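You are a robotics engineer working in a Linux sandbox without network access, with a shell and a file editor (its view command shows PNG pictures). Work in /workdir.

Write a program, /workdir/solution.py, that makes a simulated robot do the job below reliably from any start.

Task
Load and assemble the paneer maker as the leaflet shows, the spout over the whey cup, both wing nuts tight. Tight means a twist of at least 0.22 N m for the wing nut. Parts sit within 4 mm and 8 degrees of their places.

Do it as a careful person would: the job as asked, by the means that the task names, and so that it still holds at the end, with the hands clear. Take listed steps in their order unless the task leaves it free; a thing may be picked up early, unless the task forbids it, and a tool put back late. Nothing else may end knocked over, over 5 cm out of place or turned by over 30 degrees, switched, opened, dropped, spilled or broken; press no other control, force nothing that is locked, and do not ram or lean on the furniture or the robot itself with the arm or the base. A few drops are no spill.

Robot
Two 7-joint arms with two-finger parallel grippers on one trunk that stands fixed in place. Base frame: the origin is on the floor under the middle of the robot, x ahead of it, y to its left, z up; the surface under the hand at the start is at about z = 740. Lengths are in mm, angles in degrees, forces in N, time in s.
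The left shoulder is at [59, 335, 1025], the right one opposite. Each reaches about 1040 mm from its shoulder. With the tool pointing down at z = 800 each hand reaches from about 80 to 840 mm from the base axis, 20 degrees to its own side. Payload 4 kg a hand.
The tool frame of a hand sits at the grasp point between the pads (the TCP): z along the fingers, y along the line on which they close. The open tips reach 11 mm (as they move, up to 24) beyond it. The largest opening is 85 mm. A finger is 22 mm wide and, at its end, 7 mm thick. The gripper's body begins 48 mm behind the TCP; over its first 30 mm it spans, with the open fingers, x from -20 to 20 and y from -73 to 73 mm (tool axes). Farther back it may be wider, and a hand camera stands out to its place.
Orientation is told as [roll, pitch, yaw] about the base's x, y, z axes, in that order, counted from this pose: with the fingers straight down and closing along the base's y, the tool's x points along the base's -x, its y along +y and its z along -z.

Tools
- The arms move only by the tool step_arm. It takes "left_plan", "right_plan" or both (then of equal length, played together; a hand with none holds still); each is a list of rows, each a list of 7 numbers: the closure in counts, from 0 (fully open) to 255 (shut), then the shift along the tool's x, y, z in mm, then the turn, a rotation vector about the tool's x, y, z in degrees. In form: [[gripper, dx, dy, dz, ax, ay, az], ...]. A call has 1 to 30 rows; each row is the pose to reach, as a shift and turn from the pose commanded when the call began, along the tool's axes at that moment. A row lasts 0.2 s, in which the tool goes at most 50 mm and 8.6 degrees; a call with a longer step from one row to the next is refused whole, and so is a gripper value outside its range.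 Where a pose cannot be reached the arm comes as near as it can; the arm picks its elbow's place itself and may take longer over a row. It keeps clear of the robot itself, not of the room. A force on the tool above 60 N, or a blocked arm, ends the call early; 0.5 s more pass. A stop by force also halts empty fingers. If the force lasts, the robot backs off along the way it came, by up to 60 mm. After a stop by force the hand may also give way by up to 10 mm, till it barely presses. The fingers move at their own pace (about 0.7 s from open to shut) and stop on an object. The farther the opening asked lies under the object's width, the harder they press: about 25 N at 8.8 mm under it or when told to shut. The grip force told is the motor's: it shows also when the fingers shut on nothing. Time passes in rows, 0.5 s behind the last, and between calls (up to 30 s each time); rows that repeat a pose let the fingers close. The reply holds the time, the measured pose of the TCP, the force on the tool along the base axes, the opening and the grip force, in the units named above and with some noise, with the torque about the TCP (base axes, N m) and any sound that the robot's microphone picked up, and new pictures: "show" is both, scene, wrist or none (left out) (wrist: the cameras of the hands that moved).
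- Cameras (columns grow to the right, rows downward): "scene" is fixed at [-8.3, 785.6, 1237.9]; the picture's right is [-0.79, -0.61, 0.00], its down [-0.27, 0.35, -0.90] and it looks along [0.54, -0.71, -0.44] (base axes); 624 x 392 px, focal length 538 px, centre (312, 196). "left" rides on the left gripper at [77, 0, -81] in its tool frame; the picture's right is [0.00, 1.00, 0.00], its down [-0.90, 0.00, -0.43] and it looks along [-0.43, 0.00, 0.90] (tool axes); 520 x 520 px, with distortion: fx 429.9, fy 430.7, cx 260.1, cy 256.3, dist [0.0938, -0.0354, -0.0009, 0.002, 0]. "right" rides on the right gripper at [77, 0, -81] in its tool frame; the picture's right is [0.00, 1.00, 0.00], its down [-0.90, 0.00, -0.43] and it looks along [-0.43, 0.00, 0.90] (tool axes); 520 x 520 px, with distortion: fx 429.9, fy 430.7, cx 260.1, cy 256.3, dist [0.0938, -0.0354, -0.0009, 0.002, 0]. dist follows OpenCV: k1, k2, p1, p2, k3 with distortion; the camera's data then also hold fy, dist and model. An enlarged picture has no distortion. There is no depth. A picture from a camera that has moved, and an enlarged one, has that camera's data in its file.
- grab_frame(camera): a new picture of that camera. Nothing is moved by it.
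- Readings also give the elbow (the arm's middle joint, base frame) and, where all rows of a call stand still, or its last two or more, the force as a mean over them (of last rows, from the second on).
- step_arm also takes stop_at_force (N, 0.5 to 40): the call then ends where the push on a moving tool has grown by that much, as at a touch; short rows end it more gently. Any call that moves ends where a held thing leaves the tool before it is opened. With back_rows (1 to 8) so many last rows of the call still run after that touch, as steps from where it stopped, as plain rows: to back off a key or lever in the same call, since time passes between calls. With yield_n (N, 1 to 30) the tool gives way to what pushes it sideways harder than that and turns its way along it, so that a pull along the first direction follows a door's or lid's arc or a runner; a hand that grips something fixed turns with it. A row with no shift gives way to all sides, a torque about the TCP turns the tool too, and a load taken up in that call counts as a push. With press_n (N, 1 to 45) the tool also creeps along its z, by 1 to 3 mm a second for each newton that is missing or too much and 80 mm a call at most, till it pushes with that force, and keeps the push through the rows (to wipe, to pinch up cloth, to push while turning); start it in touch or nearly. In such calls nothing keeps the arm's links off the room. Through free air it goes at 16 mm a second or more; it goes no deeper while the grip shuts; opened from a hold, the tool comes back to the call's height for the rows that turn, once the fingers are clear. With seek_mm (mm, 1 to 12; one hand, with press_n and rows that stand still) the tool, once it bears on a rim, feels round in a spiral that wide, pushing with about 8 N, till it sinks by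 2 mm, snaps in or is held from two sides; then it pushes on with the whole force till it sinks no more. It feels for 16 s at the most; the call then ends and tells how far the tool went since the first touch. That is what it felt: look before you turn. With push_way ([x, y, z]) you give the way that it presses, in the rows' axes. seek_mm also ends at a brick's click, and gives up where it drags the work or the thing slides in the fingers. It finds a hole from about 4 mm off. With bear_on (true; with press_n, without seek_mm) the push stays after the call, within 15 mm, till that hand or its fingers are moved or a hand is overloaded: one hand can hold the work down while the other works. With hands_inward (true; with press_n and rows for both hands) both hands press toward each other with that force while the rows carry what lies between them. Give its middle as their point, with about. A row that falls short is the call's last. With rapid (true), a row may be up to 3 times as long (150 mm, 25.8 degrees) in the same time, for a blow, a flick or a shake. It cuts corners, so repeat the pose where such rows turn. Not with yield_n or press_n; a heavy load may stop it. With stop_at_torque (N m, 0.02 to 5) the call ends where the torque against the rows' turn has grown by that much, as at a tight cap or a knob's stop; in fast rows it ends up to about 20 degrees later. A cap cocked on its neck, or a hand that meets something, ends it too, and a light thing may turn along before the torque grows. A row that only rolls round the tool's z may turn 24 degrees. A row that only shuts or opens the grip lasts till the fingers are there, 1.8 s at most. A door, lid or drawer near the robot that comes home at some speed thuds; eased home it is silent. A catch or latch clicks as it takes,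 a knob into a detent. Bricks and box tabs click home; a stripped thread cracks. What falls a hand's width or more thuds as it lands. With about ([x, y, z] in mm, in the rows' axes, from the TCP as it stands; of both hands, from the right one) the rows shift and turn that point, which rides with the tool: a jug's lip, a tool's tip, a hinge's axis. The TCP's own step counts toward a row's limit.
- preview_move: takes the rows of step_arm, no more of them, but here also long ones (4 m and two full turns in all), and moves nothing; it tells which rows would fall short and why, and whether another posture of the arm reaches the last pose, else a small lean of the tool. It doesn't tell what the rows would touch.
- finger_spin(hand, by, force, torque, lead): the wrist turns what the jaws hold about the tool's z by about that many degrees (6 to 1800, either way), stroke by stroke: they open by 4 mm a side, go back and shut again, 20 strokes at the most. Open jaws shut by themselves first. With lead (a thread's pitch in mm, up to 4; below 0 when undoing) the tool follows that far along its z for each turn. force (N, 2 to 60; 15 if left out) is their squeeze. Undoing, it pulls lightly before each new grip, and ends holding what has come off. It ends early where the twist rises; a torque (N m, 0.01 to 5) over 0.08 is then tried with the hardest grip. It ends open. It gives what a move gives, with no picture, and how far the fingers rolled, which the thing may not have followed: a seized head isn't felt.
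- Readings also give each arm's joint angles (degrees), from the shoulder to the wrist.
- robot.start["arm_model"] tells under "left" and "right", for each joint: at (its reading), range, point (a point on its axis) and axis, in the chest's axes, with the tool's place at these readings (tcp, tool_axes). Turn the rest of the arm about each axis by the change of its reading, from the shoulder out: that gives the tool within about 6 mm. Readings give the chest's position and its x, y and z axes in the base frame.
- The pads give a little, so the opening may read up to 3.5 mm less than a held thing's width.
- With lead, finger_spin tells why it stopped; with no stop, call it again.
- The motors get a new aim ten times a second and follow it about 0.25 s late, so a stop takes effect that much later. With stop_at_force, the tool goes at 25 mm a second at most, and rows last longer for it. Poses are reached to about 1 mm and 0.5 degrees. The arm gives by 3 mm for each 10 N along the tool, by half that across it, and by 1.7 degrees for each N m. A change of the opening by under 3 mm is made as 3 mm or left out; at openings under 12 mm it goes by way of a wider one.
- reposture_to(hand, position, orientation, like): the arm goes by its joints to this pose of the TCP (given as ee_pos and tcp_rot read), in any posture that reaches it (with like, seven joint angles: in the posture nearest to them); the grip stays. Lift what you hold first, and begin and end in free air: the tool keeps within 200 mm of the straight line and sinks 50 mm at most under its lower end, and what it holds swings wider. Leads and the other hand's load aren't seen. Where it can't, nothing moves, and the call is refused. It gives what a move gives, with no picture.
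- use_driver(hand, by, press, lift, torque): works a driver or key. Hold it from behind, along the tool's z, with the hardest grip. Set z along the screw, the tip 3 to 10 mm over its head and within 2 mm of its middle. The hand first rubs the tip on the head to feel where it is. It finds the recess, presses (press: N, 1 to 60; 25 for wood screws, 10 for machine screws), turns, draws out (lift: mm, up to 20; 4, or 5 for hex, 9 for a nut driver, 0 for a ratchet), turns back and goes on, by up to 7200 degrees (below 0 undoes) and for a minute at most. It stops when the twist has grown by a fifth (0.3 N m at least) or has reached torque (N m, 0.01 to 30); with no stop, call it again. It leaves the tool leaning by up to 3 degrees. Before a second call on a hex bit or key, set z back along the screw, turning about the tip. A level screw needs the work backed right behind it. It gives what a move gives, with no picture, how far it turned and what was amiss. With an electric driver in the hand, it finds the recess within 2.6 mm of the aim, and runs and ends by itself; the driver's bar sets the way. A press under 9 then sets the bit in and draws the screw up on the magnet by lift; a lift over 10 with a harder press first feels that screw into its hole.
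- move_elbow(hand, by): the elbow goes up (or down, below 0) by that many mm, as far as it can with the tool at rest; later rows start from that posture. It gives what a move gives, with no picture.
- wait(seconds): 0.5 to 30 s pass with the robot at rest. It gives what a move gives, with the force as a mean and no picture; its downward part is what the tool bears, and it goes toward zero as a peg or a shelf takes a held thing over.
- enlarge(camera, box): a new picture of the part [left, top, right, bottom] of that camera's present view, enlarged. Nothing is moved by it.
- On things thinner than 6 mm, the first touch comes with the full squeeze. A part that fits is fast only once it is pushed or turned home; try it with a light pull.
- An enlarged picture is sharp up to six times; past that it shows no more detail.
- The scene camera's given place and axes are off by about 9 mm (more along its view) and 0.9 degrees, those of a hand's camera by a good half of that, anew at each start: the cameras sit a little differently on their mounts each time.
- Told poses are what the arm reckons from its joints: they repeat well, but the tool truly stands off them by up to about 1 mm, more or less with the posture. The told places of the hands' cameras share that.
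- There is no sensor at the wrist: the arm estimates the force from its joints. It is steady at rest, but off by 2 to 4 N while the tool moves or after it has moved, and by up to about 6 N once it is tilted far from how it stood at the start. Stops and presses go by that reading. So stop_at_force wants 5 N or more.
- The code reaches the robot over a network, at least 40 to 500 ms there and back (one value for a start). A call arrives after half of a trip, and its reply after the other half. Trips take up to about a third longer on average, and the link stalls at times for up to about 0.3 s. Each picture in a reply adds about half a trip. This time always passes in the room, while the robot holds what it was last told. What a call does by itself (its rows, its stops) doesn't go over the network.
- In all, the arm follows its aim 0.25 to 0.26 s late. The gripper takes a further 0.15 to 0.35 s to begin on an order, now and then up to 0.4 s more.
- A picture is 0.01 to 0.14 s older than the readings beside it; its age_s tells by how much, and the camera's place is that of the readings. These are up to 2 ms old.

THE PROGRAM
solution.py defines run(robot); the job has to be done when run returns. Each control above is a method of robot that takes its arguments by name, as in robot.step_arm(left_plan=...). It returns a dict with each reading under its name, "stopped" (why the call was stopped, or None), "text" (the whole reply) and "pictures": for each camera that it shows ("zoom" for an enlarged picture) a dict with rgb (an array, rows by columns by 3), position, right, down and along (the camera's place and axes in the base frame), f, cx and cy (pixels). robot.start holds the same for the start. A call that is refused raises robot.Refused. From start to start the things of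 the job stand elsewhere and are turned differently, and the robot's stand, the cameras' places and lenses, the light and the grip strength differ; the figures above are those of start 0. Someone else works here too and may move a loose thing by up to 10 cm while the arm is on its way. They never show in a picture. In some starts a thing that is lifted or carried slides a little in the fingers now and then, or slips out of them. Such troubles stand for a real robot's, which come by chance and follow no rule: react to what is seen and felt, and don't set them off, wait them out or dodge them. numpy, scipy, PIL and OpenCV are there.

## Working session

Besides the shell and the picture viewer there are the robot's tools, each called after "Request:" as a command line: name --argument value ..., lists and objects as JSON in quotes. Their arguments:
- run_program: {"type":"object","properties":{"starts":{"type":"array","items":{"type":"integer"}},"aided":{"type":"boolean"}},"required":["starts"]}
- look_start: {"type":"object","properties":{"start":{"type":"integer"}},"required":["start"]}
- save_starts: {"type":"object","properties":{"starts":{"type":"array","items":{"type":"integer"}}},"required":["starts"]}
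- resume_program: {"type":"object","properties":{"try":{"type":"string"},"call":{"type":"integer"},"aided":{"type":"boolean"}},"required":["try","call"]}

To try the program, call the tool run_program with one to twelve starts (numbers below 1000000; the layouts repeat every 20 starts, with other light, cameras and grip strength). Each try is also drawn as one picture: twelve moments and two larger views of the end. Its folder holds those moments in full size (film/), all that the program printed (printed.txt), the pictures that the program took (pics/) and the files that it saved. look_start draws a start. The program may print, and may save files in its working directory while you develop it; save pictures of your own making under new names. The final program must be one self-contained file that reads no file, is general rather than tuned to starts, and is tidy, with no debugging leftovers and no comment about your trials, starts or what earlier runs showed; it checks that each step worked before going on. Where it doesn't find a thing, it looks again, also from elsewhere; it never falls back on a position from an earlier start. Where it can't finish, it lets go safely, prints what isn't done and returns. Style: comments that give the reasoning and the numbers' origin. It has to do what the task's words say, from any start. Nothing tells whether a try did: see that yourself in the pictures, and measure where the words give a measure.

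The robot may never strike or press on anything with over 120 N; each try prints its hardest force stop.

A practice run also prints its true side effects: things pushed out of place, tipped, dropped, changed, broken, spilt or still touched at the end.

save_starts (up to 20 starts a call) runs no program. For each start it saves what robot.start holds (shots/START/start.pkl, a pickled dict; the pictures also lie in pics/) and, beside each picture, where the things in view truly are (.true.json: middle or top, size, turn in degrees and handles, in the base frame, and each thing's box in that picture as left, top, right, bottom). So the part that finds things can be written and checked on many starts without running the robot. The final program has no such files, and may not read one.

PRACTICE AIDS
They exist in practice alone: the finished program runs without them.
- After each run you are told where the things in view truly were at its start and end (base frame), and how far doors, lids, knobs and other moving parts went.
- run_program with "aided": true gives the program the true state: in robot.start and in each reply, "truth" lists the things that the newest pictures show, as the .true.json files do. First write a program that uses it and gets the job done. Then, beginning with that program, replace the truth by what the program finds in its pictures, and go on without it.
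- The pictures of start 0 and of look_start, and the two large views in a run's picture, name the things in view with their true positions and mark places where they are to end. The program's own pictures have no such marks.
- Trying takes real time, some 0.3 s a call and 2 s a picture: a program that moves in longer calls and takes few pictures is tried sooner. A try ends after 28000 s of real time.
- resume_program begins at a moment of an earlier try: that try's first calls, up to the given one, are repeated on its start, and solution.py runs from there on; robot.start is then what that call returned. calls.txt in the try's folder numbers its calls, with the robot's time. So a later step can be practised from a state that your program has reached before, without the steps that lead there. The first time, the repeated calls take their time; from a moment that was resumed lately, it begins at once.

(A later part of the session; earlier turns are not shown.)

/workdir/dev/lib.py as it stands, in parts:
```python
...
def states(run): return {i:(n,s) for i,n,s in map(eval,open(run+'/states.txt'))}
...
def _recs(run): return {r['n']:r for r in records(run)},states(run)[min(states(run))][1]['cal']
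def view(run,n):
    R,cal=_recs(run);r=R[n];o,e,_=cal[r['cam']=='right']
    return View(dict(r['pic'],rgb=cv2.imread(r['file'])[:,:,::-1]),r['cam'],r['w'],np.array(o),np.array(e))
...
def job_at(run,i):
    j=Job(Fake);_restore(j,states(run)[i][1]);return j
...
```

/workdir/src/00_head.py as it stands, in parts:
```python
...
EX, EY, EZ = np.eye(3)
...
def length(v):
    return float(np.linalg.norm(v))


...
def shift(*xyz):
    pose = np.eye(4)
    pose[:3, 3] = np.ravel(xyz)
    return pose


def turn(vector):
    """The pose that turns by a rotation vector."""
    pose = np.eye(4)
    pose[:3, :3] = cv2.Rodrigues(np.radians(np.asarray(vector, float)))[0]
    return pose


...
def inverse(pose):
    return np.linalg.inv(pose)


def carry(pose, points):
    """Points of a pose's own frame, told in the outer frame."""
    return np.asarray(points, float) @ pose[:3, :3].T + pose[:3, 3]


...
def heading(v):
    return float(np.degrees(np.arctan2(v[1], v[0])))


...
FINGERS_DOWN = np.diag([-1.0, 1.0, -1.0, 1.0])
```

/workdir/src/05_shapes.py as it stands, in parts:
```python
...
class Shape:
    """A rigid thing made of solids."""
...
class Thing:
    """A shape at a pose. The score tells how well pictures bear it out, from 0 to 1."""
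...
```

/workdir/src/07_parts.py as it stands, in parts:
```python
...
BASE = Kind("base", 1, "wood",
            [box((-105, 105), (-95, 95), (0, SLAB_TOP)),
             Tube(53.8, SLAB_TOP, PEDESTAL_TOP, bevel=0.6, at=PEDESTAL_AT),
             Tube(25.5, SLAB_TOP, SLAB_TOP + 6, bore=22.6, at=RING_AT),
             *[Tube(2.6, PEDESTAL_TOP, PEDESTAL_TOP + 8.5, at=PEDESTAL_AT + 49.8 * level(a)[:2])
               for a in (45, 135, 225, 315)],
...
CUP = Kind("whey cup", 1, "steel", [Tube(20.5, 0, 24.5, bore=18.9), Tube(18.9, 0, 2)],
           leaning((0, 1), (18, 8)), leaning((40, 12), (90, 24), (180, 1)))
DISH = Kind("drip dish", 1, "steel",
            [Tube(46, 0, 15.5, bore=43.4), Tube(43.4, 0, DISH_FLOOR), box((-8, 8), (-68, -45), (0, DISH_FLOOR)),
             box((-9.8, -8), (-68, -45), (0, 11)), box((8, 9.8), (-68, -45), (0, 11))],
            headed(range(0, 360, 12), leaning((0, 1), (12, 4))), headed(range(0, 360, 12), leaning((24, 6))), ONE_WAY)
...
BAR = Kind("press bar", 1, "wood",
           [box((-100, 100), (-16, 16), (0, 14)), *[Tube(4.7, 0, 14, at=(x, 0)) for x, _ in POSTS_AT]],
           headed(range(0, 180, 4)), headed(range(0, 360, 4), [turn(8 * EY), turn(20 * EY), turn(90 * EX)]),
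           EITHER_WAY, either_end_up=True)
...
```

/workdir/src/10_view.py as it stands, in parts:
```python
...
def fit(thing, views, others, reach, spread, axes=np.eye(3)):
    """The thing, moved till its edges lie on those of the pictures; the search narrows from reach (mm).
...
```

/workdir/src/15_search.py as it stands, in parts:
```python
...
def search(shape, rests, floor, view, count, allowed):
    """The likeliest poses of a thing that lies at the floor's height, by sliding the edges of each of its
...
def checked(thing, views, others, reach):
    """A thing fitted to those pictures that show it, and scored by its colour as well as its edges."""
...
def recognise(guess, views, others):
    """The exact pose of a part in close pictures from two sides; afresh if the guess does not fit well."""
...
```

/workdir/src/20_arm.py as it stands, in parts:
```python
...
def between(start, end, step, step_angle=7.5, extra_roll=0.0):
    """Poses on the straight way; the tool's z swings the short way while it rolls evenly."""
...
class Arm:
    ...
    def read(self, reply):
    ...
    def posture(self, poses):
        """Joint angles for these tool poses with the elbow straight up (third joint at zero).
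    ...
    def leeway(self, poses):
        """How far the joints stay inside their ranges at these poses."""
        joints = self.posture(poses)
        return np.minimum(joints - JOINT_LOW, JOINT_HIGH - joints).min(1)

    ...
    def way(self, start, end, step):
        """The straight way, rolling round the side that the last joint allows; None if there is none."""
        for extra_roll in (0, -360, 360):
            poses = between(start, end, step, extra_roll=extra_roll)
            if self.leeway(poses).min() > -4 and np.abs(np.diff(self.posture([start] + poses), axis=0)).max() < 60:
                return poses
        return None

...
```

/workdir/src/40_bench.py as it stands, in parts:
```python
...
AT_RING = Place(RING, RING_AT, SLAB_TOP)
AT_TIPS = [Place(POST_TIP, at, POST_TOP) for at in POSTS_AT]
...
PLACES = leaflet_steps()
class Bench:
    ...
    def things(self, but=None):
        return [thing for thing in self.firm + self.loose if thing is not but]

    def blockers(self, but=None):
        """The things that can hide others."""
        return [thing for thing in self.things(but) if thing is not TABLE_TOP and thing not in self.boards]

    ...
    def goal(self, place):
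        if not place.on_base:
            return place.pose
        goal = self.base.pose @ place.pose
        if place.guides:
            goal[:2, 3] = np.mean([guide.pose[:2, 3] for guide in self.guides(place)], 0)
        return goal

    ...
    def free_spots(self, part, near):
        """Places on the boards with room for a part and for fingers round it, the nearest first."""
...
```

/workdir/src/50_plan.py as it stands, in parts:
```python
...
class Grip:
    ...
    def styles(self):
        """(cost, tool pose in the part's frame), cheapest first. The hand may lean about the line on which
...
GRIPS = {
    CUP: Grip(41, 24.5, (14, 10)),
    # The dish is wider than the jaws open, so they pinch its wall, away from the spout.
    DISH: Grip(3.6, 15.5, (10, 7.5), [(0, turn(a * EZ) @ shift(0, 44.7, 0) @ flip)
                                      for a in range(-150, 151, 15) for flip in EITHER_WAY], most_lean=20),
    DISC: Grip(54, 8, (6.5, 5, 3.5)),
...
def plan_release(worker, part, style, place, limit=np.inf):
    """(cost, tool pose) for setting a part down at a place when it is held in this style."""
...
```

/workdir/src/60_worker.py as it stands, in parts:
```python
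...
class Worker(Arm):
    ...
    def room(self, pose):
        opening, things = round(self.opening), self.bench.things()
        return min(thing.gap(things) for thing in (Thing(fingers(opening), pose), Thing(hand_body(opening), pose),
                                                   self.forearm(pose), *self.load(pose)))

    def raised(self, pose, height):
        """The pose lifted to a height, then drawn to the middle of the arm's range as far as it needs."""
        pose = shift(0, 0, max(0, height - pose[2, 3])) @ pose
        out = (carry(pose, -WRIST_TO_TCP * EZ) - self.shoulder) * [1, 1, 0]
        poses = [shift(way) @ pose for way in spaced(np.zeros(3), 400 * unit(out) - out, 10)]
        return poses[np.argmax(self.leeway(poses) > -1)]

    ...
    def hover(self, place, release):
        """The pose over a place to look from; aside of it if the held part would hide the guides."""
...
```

View /workdir/tmp/m.png

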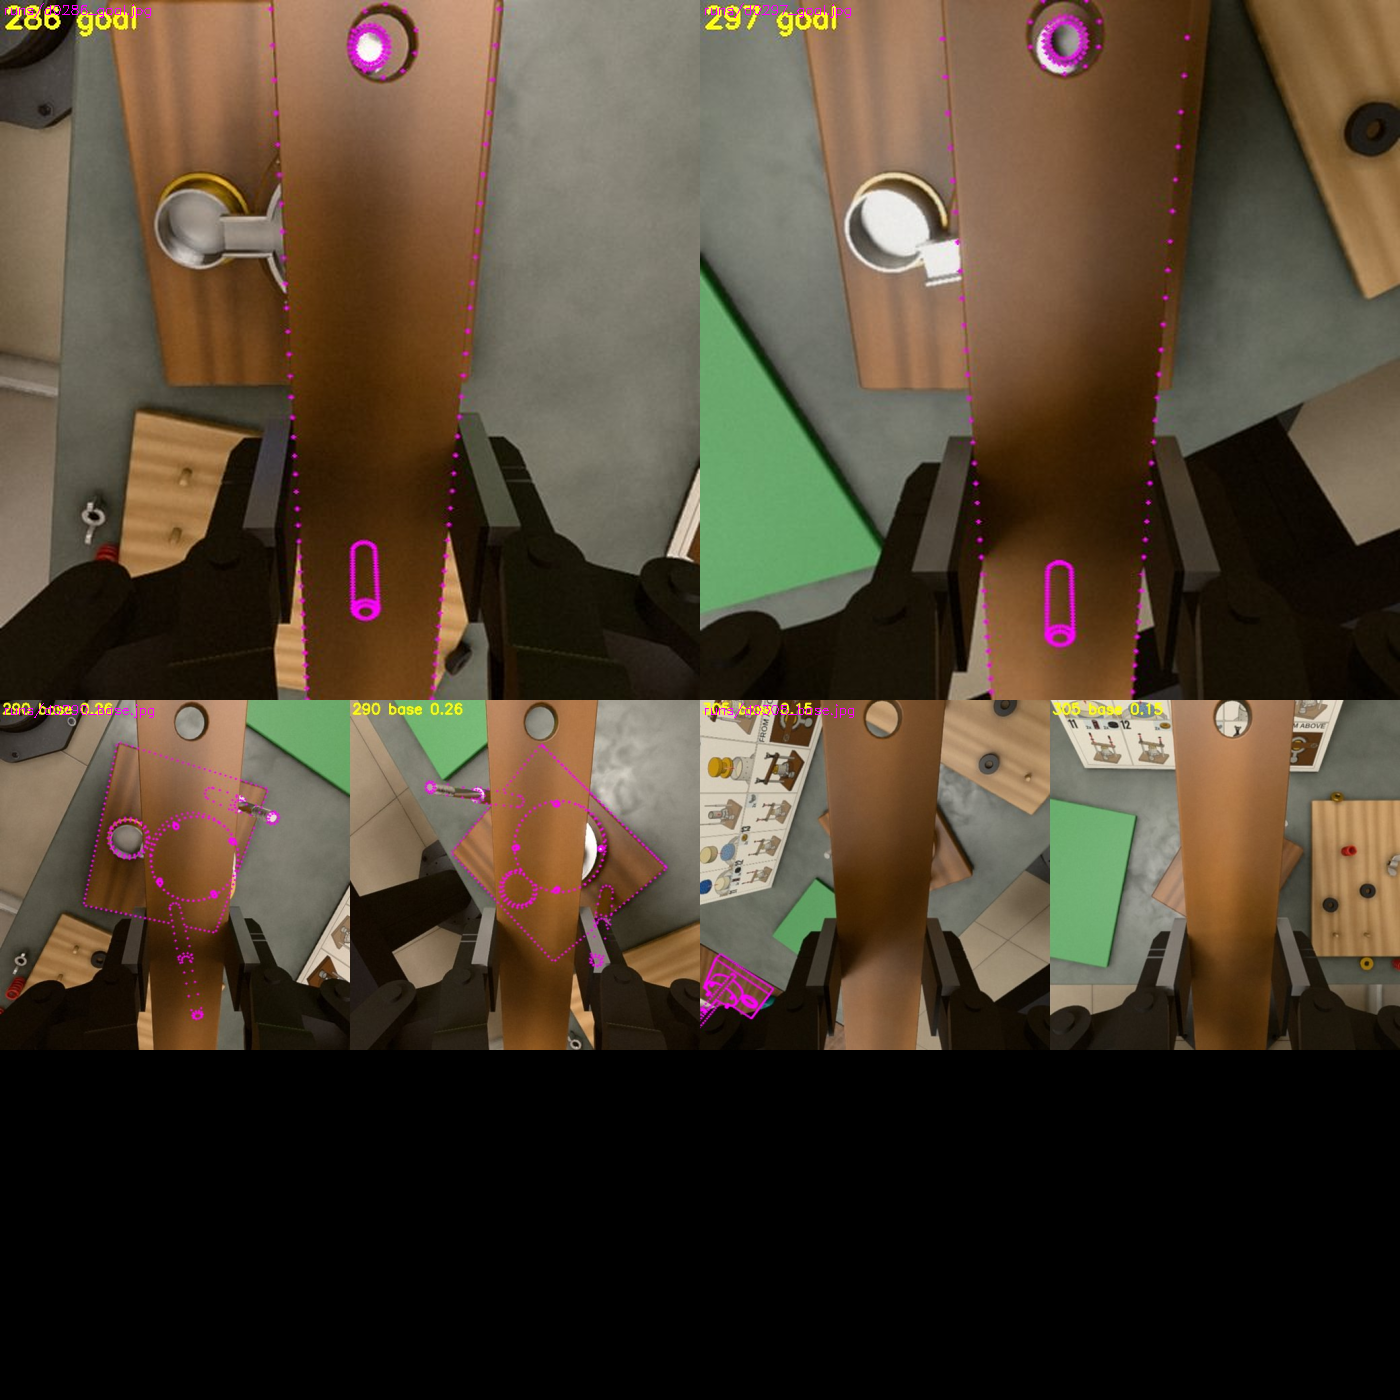

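```bash
cd /workdir && grep -B32 "===== 2" runs/019_start14/out.txt | grep -v "] mark"| cut -c1-150; ls runs/019_start14/*.jpg | tr '\n' ' ' | sed 's#runs/019_start14/##g'
```

```text
[79 t207 c36] examine whey cup s=0.64 [ 413.4 -169.5  758.1] tilt 19 moved [ 0.42 -0.36 -0.45] gap -0.1
[79 t207 c36] plan right cost 1.4 direct H [-3.04  0.   32.53] lean 10 tilts 11 10 sweep 6.0
[83 t216 c36] pregrasp s=0.72 [-0.42 -0.28 -0.  ] q [ -2.  38. -50. 123.  62.  44. 116.]
[85 t222 c36] grip left 0.0 w 40.3 g 31.3 miss [-0.13  0.29 -0.31] F [-1.1  0.7  0.2]
Trying again: there is no clear way for the arm.
[89 t230 c36] hold whey cup s=0.68 d [0.42 0.11 0.36] r [-0.07 -0.07 -0.06]
[91 t233 c36] lower left 0.0 of 2 miss [ 0.04 -0.26  0.51] F [-0.1  0.7  1.1] 
[97 t240 c37] examine whey cup s=0.60 [ 476.4 -282.9  762.3] tilt 0 moved [ 0.17  0.05 -0.45] gap -0.0
[97 t240 c37] plan right cost 0.2 direct H [-0.   0.  32.8] lean 0 tilts 0 0 sweep 6.0
[100 t244 c37] pregrasp s=0.62 [-0.19 -0.11 -0.03] q [  2.  33.  -7. 109.   6.  38.  -2.]
[102 t249 c37] grip left 0.0 w 40.8 g 31.1 miss [ 0.14 -0.44  0.05] F [-0.3  1.5  1.8]
[106 t257 c37] hold whey cup s=0.66 d [-0.44  0.14  0.39] r [ 0.2  -0.39 -0.  ]
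[106 t257 c37] goal s= 0.53 d(tool) [-0.    0.04 -0.08] q [ 32.  63. -12.  43.  11.  74.  -4.]
[108 t260 c37] lower left 0.0 of 4 miss [ 0.1   0.08 -0.36] F [-0.8  0.7  1.1] 
[116 t268 c37] base right s=0.29 [577.63  17.28 739.99] moved [-0.09  0.06 -0.  ] -0.00
[116 t268 c37] inspect whey cup s=0.65 off [ 0.13 -0.97 -0.56] turned 0.3
[116 t268 c37] step ===== 1 drip dish
[121 t280 c38] base left s=0.53 [577.68  17.21 740.  ] moved [-0.08  0.04  0.01] 0.05
[125 t288 c38] examine drip dish s=0.45 [705.4 450.6 754.9] tilt 8 moved [-0.06 -0.17 -0.11] gap -0.1
[125 t288 c40] plan left cost 0.5 direct H [ -0.   -44.7   29.68] lean 0 tilts 8 0 sweep 6.0
[128 t294 c40] pregrasp s=0.53 [0.09 0.3  0.03] q [-29.  61. -39.  60.  28.  71.  59.]
[130 t299 c40] grip left 0.0 w 4.7 g 31.3 miss [ 0.02 -0.2  -0.38] F [ 0.3 -0.1  3.5]
[134 t307 c40] hold drip dish s=0.31 d [-0.66  0.44  0.35] r [ 0.4  -0.69  0.27]
[134 t307 c40] goal s= 0.15 d(tool) [-0.04 -0.01  0.  ] q [ 23.  53. -32.  67.  27.  67.  -9.]
[136 t311 c40] lower left 0.0 of 8.5 miss [ 0.02 -0.07  0.75] F [-0.6  0.3  3.4] 
[144 t319 c40] base left s=0.44 [576.94  16.93 740.  ] moved [ 0.49  0.62 -0.  ] 0.10
[144 t319 c42] inspect drip dish s=0.43 off [-0.1  -0.01 -0.  ] turned 4.2
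[144 t319 c42] step ===== 2 drain disc
d0058_survey.jpg d0071_survey.jpg d0075_base.jpg d0079_examine.jpg d0083_pregrasp.jpg d0089_hold.jpg d0097_examine.jpg d0100_pregrasp.jpg d0106_goal.jpg d0106_hold.jpg d0116_base.jpg d0116_inspect.jpg d0121_base.jpg d0125_examine.jpg d0128_pregrasp.jpg d0134_goal.jpg d0134_hold.jpg d0144_base.jpg d0144_inspect.jpg d0148_examine.jpg d0151_pregrasp.jpg d0156_goal.jpg d0156_hold.jpg d0166_base.jpg d0166_inspect.jpg d0170_examine.jpg d0173_pregrasp.jpg d0179_goal.jpg d0179_hold.jpg d0189_base.jpg d0189_inspect.jpg d0193_examine.jpg d0196_pregrasp.jpg d0201_goal.jpg d0201_hold.jpg d0211_base.jpg d0211_inspect.jpg d0215_examine.jpg d0218_pregrasp.jpg d0224_goal.jpg d0224_hold.jpg d0234_base.jpg d0234_inspect.jpg d0238_examine.jpg d0241_pregrasp.jpg d0246_goal.jpg d0246_hold.jpg d0257_base.jpg d0257_inspect.jpg d0261_examine.jpg d0264_pregrasp.jpg d0269_goal.jpg d0269_hold.jpg d0279_base.jpg d0279_inspect.jpg d0284_base.jpg d0288_examine.jpg d0291_pregrasp.jpg d0297_goal.jpg d0297_hold.jpg d0305_base.jpg 
```

```bash
cd /workdir/runs/019_start14 && python3 - <<'E'
import cv2,numpy as np
L=lambda f:cv2.imread(f)
r=lambda f:(lambda i:cv2.resize(i,None,fx=480/i.shape[0],fy=480/i.shape[0],interpolation=cv2.INTER_AREA))(L(f))
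cv2.imwrite('/workdir/tmp/m.png',np.vstack([np.hstack([r('d0134_hold.jpg'),r('d0144_inspect.jpg')]),np.hstack([r('d0156_goal.jpg'),r('d0166_inspect.jpg')])]))
E
```

```text
(no output)
```

View /workdir/tmp/m.png

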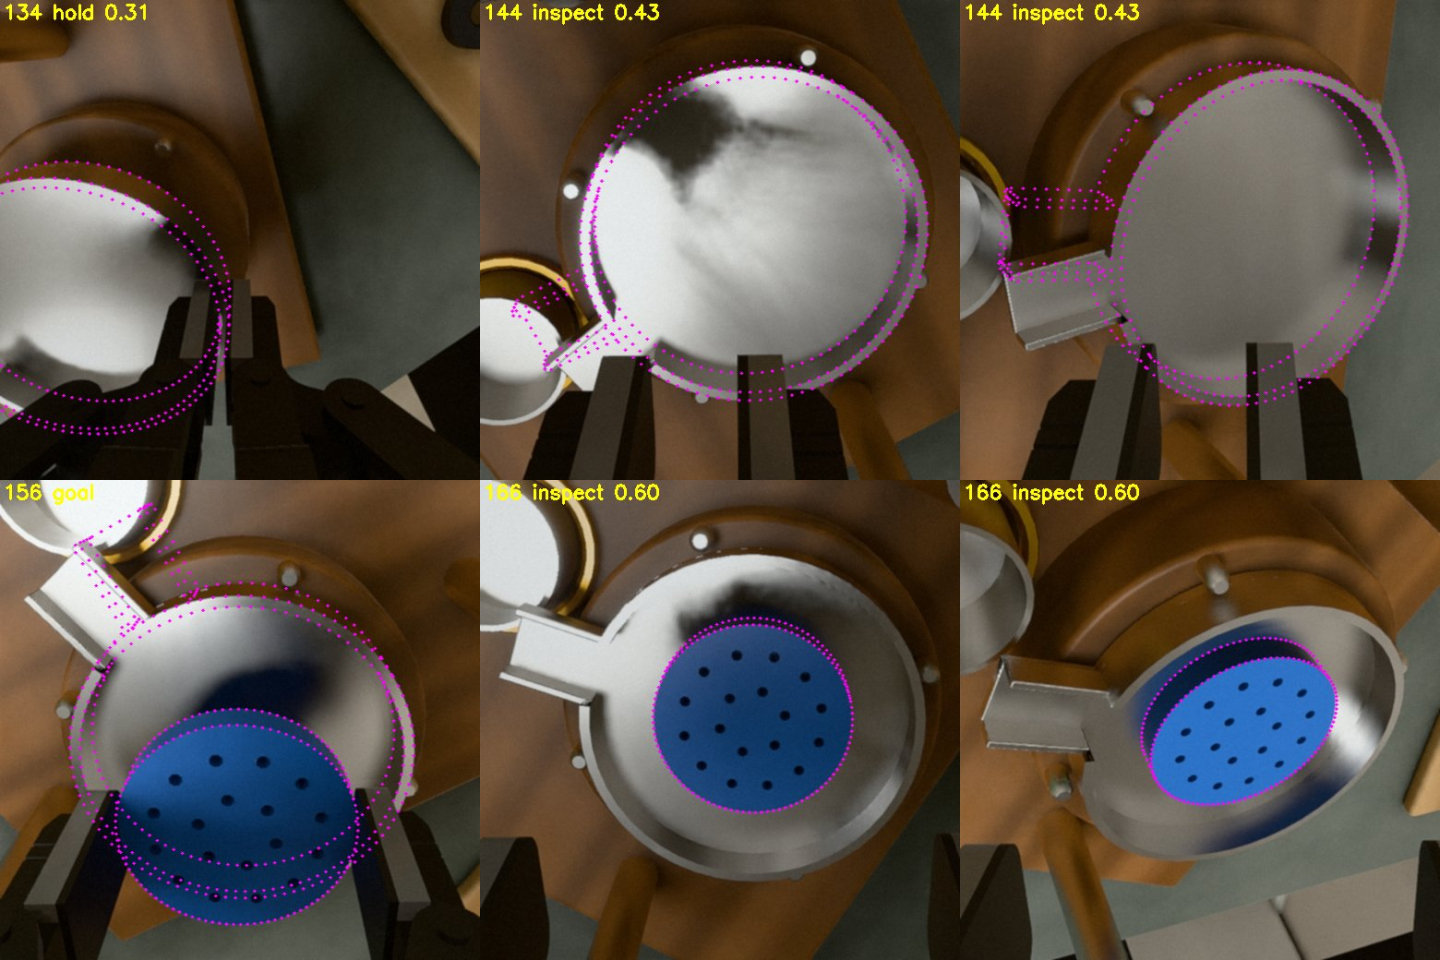

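```bash
cd /workdir && export OMP_NUM_THREADS=1 OPENBLAS_NUM_THREADS=1 && cat >> dev/lib.py <<'E'
def events(run,what):
    return [(int(m.group(1)),m.group(2)) for m in re.finditer(r'^\[(\d+) t\d+ c\d+\] ('+what+r'.*)$',open(run+'/out.txt').read(),re.M)]
def views_before(run,n,k):
    R,_=_recs(run);return [view(run,m) for m in sorted(m for m in R if m<=n)[-k:]]
E
cat > tmp/t2.py <<'E'
exec(open('dev/lib.py').read())
SP=Shape(*DISH.solids[2:])
for r in glob.glob('runs/01[89]_start*'):
    for what,i in(('examine drip',1),('inspect drip',2)):
        n,_=events(r,what)[0];b=job_at(r,i).bench
        d=[t for t in b.things() if t.shape is DISH][0]
        V=views_before(r,n,2) if i==1 else views_before(r,n,4)[1::2]
        d=recognise(d,V,b.blockers(d));others=[t for t in b.blockers() if t.shape is not DISH]
        F=[checked(checked(Thing(DISH,d.pose@turn(a*EZ)),V,others,3),V,others,1.2) for a in range(-24,25,6)]
        print(r[5:],what[:3],' '.join('%.0f:%.2f'%(heading((inverse(d.pose)@f.pose)[:,0]),f.score) for f in F))
        F=[fit(Thing(SP,d.pose@turn(a*EZ)),V,others,3,(3,.5,.5,.5,.5,3),d.pose[:3,:3]) for a in range(-24,25,6)]
        print('      spout     ',' '.join('%.0f:%.2f'%(heading(carry(inverse(d.pose),f.middle))+90,f.score) for f in F))
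E
python3 tmp/t2.py
```

```text
018_start3 exa -21:0.42 -18:0.43 -16:0.43 -1:0.47 0:0.50 2:0.45 15:0.42 18:0.43 22:0.44
      spout      -22:0.07 -18:0.08 -15:0.05 -2:0.18 -0:0.51 2:0.21 14:0.07 18:0.14 22:0.07
018_start3 ins -23:0.43 -17:0.43 -14:0.43 -3:0.45 -0:0.45 4:0.42 16:0.42 18:0.42 22:0.42
      spout      -24:0.06 -19:0.06 -14:0.05 -2:0.12 0:0.19 2:0.10 16:0.11 18:0.08 22:0.09
019_start14 exa -23:0.43 -21:0.44 -12:0.43 -2:0.44 -0:0.45 2:0.46 17:0.52 17:0.52 19:0.48
      spout      -24:0.04 -18:0.05 -12:0.04 -4:0.07 -0:0.09 1:0.08 16:0.16 17:0.37 20:0.08
019_start14 ins -24:0.42 -16:0.41 -9:0.41 -4:0.42 -0:0.43 4:0.43 15:0.47 17:0.50 21:0.45
      spout      -25:0.09 -17:0.04 -11:0.05 -4:0.06 -0:0.07 6:0.04 15:0.14 17:0.27 22:0.12
019_start0 exa -20:0.38 -17:0.37 -16:0.39 -3:0.39 -0:0.44 2:0.41 15:0.39 17:0.37 23:0.38
      spout      -21:0.07 -18:0.05 -14:0.04 -2:0.14 0:0.32 1:0.20 15:0.07 18:0.08 21:0.10
019_start0 ins -21:0.35 -17:0.37 -14:0.35 -4:0.36 -0:0.41 0:0.41 15:0.37 18:0.37 21:0.38
      spout      -24:0.06 -17:0.08 -14:0.06 -1:0.14 -0:0.28 1:0.22 14:0.07 18:0.11 23:0.09
018_start0 exa -22:0.42 -16:0.43 -14:0.43 -2:0.44 0:0.48 2:0.45 16:0.43 18:0.43 24:0.42
      spout      -21:0.07 -19:0.06 -14:0.06 -2:0.15 0:0.33 1:0.18 15:0.07 19:0.10 22:0.08
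018_start0 ins -22:0.33 -17:0.33 -15:0.34 -4:0.35 0:0.39 5:0.35 15:0.34 19:0.35 20:0.35
      spout      -21:0.09 -18:0.10 -14:0.10 -2:0.12 0:0.33 4:0.12 15:0.09 19:0.14 22:0.13
018_start14 exa -19:0.46 -17:0.47 -16:0.46 0:0.52 -0:0.52 2:0.49 16:0.47 18:0.47 21:0.46
      spout      -22:0.07 -19:0.10 -16:0.09 -1:0.19 -0:0.36 1:0.20 15:0.08 19:0.08 22:0.06
018_start14 ins -22:0.41 -17:0.41 -15:0.42 -2:0.45 0:0.47 3:0.44 15:0.43 18:0.42 25:0.43
      spout      -23:0.06 -18:0.08 -16:0.12 -2:0.19 0:0.29 3:0.16 14:0.06 19:0.05 25:0.04
019_start3 exa -21:0.47 -18:0.49 -16:0.49 -1:0.51 0:0.56 2:0.51 15:0.49 18:0.49 20:0.49
      spout      -22:0.08 -18:0.07 -15:0.06 -2:0.17 -0:0.51 2:0.20 15:0.07 18:0.13 22:0.08
019_start3 ins -19:0.49 -18:0.49 -16:0.50 -2:0.50 0:0.52 4:0.48 15:0.48 18:0.48 21:0.48
      spout      -24:0.05 -18:0.06 -15:0.05 -2:0.11 -0:0.22 2:0.09 16:0.11 19:0.12 21:0.12
```

```bash
cd /workdir && export OMP_NUM_THREADS=1 OPENBLAS_NUM_THREADS=1 && grep -E "^## (86|304) " runs/019_start14/calls_full.txt | cut -c1-600; cat >> dev/lib.py <<'E'
def pose_at(run,n):
    L=[l for l in open(run+'/calls_full.txt') if 'ee_pos' in l and int(l.split()[1])<=n][-1]
    g=lambda k:eval(re.search(k+r': (\[[^\]]*\]|[-\d.]+)',L).group(1))
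    P=shift(g('ee_pos'));P[:3,:3]=Rotation.from_euler('xyz',g('tcp_rot'),degrees=True).as_matrix()
    return P@FINGERS_DOWN,g('gripper_width'),np.array(g('joint angles'))
E
cat > tmp/t3.py <<'E'
exec(open('dev/lib.py').read())
def why(w,end):
    start=w.aim
    print('start',w.posture(start)[0],w.room(start),'end',end[:3,3],w.posture(end)[0],w.room(end))
    for height in np.arange(890,1141,70):
        c=[start,w.raised(start,height),w.raised(end,height),end]
        legs=[w.way(a,b,30) for a,b in itertools.pairwise(c)]
        print(height,[None if l is None else round(min(w.room(p) for p in l),1) for l in legs],[[(w.leeway(P).min().round(),np.abs(np.diff(w.posture([a]+P),axis=0)).max().round()) for P in [between(a,b,30,extra_roll=e) for e in(0,-360,360)]] for (a,b),l in zip(itertools.pairwise(c),legs) if l is None])
r='runs/019_start14'
j=job_at(r,0);w=j.workers[1];b=j.bench;w.pose,w.opening,q=pose_at(r,86);w.aim=w.pose
b.marks={p:Thing(p.kind,b.goal(p)) for p in(AT_RING,*AT_TIPS)}
b.loose=[t for t in b.loose if t.shape is not CUP]
for c,st in GRIPS[CUP].styles:
    if length(inverse(st)[:3,3]-[-3.04,0,32.53])<.1:
        w.held=Thing(CUP,inverse(st));rel=plan_release(w,w.held,st,PLACES[0])[1];why(w,w.hover(PLACES[0],rel))
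j=job_at(r,8);w=j.workers[1];b=j.bench;w.pose,w.opening,q=pose_at(r,305);w.aim=w.pose
b.loose=[t for t in b.loose if t.shape is not BAR];st=GRIPS[BAR].styles[0][1];w.held=Thing(BAR,inverse(st))
spots=b.free_spots(w.held,(w.pose+w.parking)[:3,3]/2);print(len(spots))
for s in spots[:12:3]:
    rel=plan_release(w,w.held,st,s)[1]
    if rel is not None: why(w,w.hover(s,rel));break
E
python3 tmp/t3.py | sed 's/np.float64//g'
```

```text
## 86 step_arm {'right_plan': (6, [165.0, -4.978, -6.239, -41.235, -0.0, 0.0, -0.0])} => t: 223.6 | ee_pos: [408.5, -168.5, 819.6] | tcp_rot: [-8.6, -6.9, 27.5] | wrist_force: [-1.1, 0.6, -1.9] | ft_torque: [-0.11, -0.16, 0.06] | gripper_width: 40.3 | gripper_force: 30.8 | joint angles: [-2.8, 38.3, -49.7, 121.9, 61.6, 44.3, 117.5]
## 304 step_arm {'right_plan': (11, [192.0, -165.143, -67.953, -8.272, -4.483, 18.824, -66.411])} => t: 587.5 | ee_pos: [543.5, 17.4, 1179.5] | tcp_rot: [0.1, 25.5, -179.9] | wrist_force: [-0.1, 0.3, -1.4] | ft_torque: [-0.13, -0.16, -0.02] | gripper_width: 32.0 | gripper_force: 33.6 | joint angles: [45.4, 25.9, 1.5, 53.9, 17.0, 81.8, -43.8]
start [ 32.21  27.61   0.   123.24  22.39  24.64 154.73] 25.0 end [605.29  64.44 821.06] [34.55 54.39  0.   62.91 -3.63 53.18 18.9 ] 9.396355581871042
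890 [25.0, (-9.9), (9.4)] []
960 [None, (20.6), (9.4)] [[((-8.0), (5.0)), ((-19.0), (352.0)), ((-18.0), (353.0))]]
1030 [None, 25.0, (9.4)] [[((-11.0), (5.0)), ((-19.0), (352.0)), ((-18.0), (353.0))]]
1100 [None, None, (9.4)] [[((-13.0), (5.0)), ((-20.0), (352.0)), ((-20.0), (353.0))], [((-6.0), (10.0)), ((-20.0), (353.0)), ((-18.0), (353.0))]]
12
```

```bash
cd /workdir && export OMP_NUM_THREADS=1 OPENBLAS_NUM_THREADS=1 && cat > tmp/t4.py <<'E'
exec(open('dev/lib.py').read())
S=BASE.solids
parts=dict(slab=Shape(S[0]),ped=Shape(S[1]),ring=Shape(S[2]),pins=Shape(*S[3:7]),sh=Shape(*S[7:9]),rod=Shape(*S[9:11]))
parts['pins'].step=1.2
acc={k:[] for k in parts}
for r in sorted(glob.glob('runs/01[89]_start*')):
    st=states(r)
    for n,l in events(r,'base')[:9]:
        i=max(k for k in st if st[k][0]<n);j=job_at(r,min(i+(n==st.get(i+1,[0])[0]),max(st)));b=j.bench
        V=views_before(r,n,4)[0::2] if any(m==n for m,_ in events(r,'inspect')) else views_before(r,n,2)
        base=checked(b.base,V,b.blockers(b.base),2.5);out=''
        for k,s in parts.items():
            f=fit(Thing(s,base.pose),V,b.blockers(b.base)+[Thing(Shape(*[x for x in S[1:] if x not in s.solids and not(k=='pins' and x is S[1])]),base.pose)],2.5,(2,2,.3,.01,.01,.01));d=(inverse(base.pose)@f.pose)[:3,3]
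            out+=' %s %.2f %5.1f %5.1f'%(k,f.score,*d[:2])
            if f.score>.2:acc[k].append(d)
        print(r[5:],n,out)
    n=events(r,'hold drip')[0][0];v=view(r,n);j=job_at(r,2);b=j.bench
for k in acc: print(k,np.mean(acc[k],0),np.std(acc[k],0))
E
python3 tmp/t4.py; grep -o "'[a-z]*_plan': (1, \[[0-9.]*\|gripper_width: [0-9.]* | gripper_force: 0\.[0-9]" runs/019_start14/calls_full.txt | grep -A1 plan | tr '\n' ' ' | sed "s/'[a-z]*_plan': (1, \[/\n/g" | grep width | sort -n | uniq | cut -c1-28 | tr '\n' ';'
```

```text
018_start0 75  slab 0.70   0.0   0.5 ped 0.58   0.0  -0.5 ring 0.77   0.2   0.1 pins 0.52  -0.2  -0.4 sh 0.50   0.4  -0.6 rod 0.51   0.1  -0.9
018_start0 98  slab 0.79  -0.0   0.1 ped 0.42   0.2  -1.8 ring 0.65   0.3  -1.3 pins 0.40  -0.2  -2.2 sh 0.38   0.3  -1.1 rod 0.00  -0.0  -0.0
018_start0 103  slab 0.68   0.3   0.4 ped 0.52   0.1  -0.6 ring 0.68   0.5  -0.5 pins 0.46   0.2  -0.8 sh 0.46  -0.1   0.2 rod 0.33   0.0  -0.3
018_start0 126  slab 0.49  -0.2   0.0 ped 0.40   0.1  -0.2 ring 0.66   0.5  -0.3 pins 0.33   0.3  -0.8 sh 0.31   0.1  -0.3 rod 0.41  -0.2  -0.5
018_start14 75  slab 0.75  -0.0   0.2 ped 0.55   0.2  -0.5 ring 0.79  -0.1  -0.0 pins 0.55  -0.3  -0.9 sh 0.55  -0.1  -0.3 rod 0.39  -0.1  -0.5
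018_start14 100  slab 0.57   0.2   0.1 ped 0.31  -0.3  -2.3 ring 0.63   0.2  -0.9 pins 0.41   0.2  -2.1 sh 0.25  -0.1  -1.2 rod 0.00   0.0   0.0
018_start14 105  slab 0.72   0.1   0.3 ped 0.49   0.2  -0.7 ring 0.72   0.1  -0.2 pins 0.55  -0.3  -0.4 sh 0.54   0.1  -0.2 rod 0.48  -0.0  -0.4
018_start14 128  slab 0.71   0.2   0.1 ped 0.49  -0.1  -0.4 ring 0.65  -0.1  -0.2 pins 0.37  -0.7  -0.8 sh 0.37  -0.0  -0.0 rod 0.41  -0.0  -0.2
018_start3 75  slab 0.66   0.1   0.7 ped 0.46  -0.3  -1.0 ring 0.52  -0.1   0.2 pins 0.49  -0.0  -0.1 sh 0.61  -0.4  -1.0 rod 0.41  -0.5  -0.7
018_start3 97  slab 0.53   1.3   1.7 ped 0.40   0.7  -0.5 ring 0.61   0.3   0.3 pins 0.44  -0.2  -0.1 sh 0.51   0.6  -0.1 rod 0.00   0.0   0.0
018_start3 102  slab 0.61   0.1   0.2 ped 0.47  -0.1  -0.1 ring 0.62   0.0   0.2 pins 0.56   0.1  -0.6 sh 0.58  -0.1  -0.7 rod 0.42  -0.3  -0.8
018_start3 125  slab 0.52   0.1   0.6 ped 0.53   0.5  -0.3 ring 0.52   0.3   0.4 pins 0.37   0.6   0.5 sh 0.47   0.5  -0.7 rod 0.38  -0.5  -0.1
019_start0 75  slab 0.72   0.1   0.4 ped 0.59   0.0  -0.5 ring 0.77   0.2  -0.0 pins 0.54  -0.2  -0.4 sh 0.55   0.4  -0.5 rod 0.51   0.2  -0.7
019_start0 97  slab 0.70  -0.0   0.2 ped 0.47  -0.1  -1.8 ring 0.65  -0.3  -1.0 pins 0.46   0.2  -2.2 sh 0.30  -0.3  -0.4 rod 0.00   0.0  -0.0
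019_start0 102  slab 0.68   0.3   1.0 ped 0.58   0.0  -0.4 ring 0.72   0.3  -0.3 pins 0.57  -0.0  -0.3 sh 0.44   0.0  -0.1 rod 0.36   0.8  -0.5
019_start0 119  slab 0.47  -0.0   0.8 ped 0.51  -0.1  -0.4 ring 0.42   0.2  -0.4 pins 0.44  -0.1  -0.4 sh 0.48   0.1   0.0 rod 0.30   0.0  -0.1
019_start0 131  slab 0.67  -0.0   0.6 ped 0.44  -0.1   0.2 ring 0.62   0.1  -0.7 pins 0.34   0.1  -0.9 sh 0.36  -0.3  -0.3 rod 0.30  -0.3  -0.2
019_start14 75  slab 0.74  -0.0   0.2 ped 0.55   0.2  -0.4 ring 0.80  -0.1  -0.1 pins 0.56  -0.3  -0.7 sh 0.53  -0.1  -0.3 rod 0.43  -0.1  -0.4
019_start14 116  slab 0.54   0.2   1.4 ped 0.39  -0.1  -0.7 ring 0.65  -0.1   0.0 pins 0.44   0.1  -1.1 sh 0.46  -0.2   0.2 rod 0.00   0.0   0.0
019_start14 121  slab 0.71  -0.1   0.4 ped 0.51   0.3  -0.6 ring 0.66   0.2  -0.2 pins 0.59  -0.2  -0.5 sh 0.52   0.0  -0.2 rod 0.50  -0.0  -0.3
019_start14 144  slab 0.70   0.1   0.1 ped 0.43  -0.2  -0.4 ring 0.62  -0.0  -0.4 pins 0.40  -0.6  -0.9 sh 0.39  -0.2  -0.1 rod 0.41  -0.1  -0.1
019_start14 166  slab 0.75   0.1   0.3 ped 0.39  -0.1  -0.2 ring 0.61   0.1  -0.3 pins 0.35  -0.4  -1.3 sh 0.51  -0.0  -0.5 rod 0.45  -0.1  -0.7
019_start14 189  slab 0.78  -0.0   0.2 ped 0.38   0.6  -0.6 ring 0.52   0.0  -0.2 pins 0.35   0.3  -0.9 sh 0.56  -0.1  -0.5 rod 0.60  -0.2  -0.8
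019_start14 211  slab 0.63   0.0   0.1 ped 0.48   0.3  -0.3 ring 0.51   0.0  -0.3 pins 0.42  -0.1  -0.0 sh 0.49  -0.2  -0.1 rod 0.48  -0.2  -0.1
019_start14 234  slab 0.74  -0.0   0.3 ped 0.40   0.2  -0.9 ring 0.58   0.2  -0.4 pins 0.40  -0.5  -0.6 sh 0.60   0.1  -0.4 rod 0.52  -0.2  -0.6
019_start14 257  slab 0.63  -0.0   0.2 ped 0.46   0.2  -0.2 ring 0.62   0.1  -0.1 pins 0.42  -0.1  -0.3 sh 0.48  -0.2  -0.3 rod 0.46  -0.1  -0.2
019_start3 75  slab 0.77   0.1   0.4 ped 0.52  -0.1  -0.6 ring 0.67   0.1  -0.1 pins 0.54  -0.2  -0.5 sh 0.67   0.3  -0.8 rod 0.44  -0.1  -0.9
019_start3 97  slab 0.56   0.0   0.3 ped 0.39   0.2  -0.7 ring 0.62  -0.6  -0.2 pins 0.34  -0.3  -1.1 sh 0.36  -0.1  -0.2 rod 0.00   0.0   0.0
019_start3 102  slab 0.66   0.1   0.4 ped 0.48  -0.2  -0.3 ring 0.67  -0.2   0.0 pins 0.57   0.2  -0.5 sh 0.60  -0.1  -0.8 rod 0.51  -0.2  -0.7
019_start3 130  slab 0.63   0.0   0.4 ped 0.55   0.1  -0.3 ring 0.54   0.0  -0.3 pins 0.43   0.0   0.3 sh 0.50   0.2  -0.6 rod 0.41  -0.5  -0.3
019_start3 153  slab 0.80  -0.0   0.2 ped 0.50   0.2  -0.5 ring 0.56  -0.2  -0.4 pins 0.44  -0.3  -0.1 sh 0.52  -0.4  -0.9 rod 0.39  -0.4  -0.9
019_start3 176  slab 0.69  -0.1   0.0 ped 0.45   0.2   0.2 ring 0.58  -0.1  -0.2 pins 0.37   0.5  -0.7 sh 0.50  -0.1  -0.8 rod 0.31  -0.0  -0.5
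019_start3 200  slab 0.82  -0.0   0.1 ped 0.44   0.1  -0.3 ring 0.57  -0.1  -0.4 pins 0.41   0.6  -0.8 sh 0.64  -0.1  -1.0 rod 0.50  -0.2  -1.1
019_start3 223  slab 0.82   0.1   0.2 ped 0.50  -0.2  -0.2 ring 0.60  -0.0   0.1 pins 0.43   0.3  -0.5 sh 0.56  -0.2  -0.6 rod 0.44  -0.2  -0.8
019_start3 246  slab 0.67   0.0   0.4 ped 0.46  -0.0  -0.2 ring 0.49  -0.1  -0.1 pins 0.45   0.0   0.3 sh 0.48  -0.2  -0.6 rod 0.51  -0.5  -0.4
slab [ 0.08  0.39 -0.12] [0.23 0.36 0.19]
ped [ 0.07 -0.54 -0.03] [0.23 0.5  0.09]
ring [ 0.05 -0.22  0.03] [0.21 0.34 0.05]
pins [-0.05 -0.65 -0.07] [0.31 0.62 0.06]
sh [-0.01 -0.45  0.12] [0.23 0.35 0.07]
rod [-0.15 -0.51 -0.03] [0.25 0.29 0.1 ]
34.0 gripper_width: 74.1 | g;57.0 gripper_width: 65.5 | g;57.0 gripper_width: 66.0 | g;59.0 gripper_width: 66.0 | g;65.0 gripper_width: 63.2 | g;65.0 gripper_width: 64.0 | g;69.0 gripper_width: 61.9 | g;83.0 gripper_width: 57.2 | g;83.0 gripper_width: 58.0 | g;90.0 gripper_width: 54.9 | g;90.0 gripper_width: 54.9 | g;95.0 gripper_width: 53.3 | g;96.0 gripper_width: 53.3 | g;96.0 gripper_width: 53.3 | g;122.0 gripper_width: 43.9 | ;122.0 gripper_width: 44.5 | ;123.0 gripper_width: 43.9 | ;208.0 gripper_width: 15.6 | ;216.0 gripper_width: 12.7 | ;
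```

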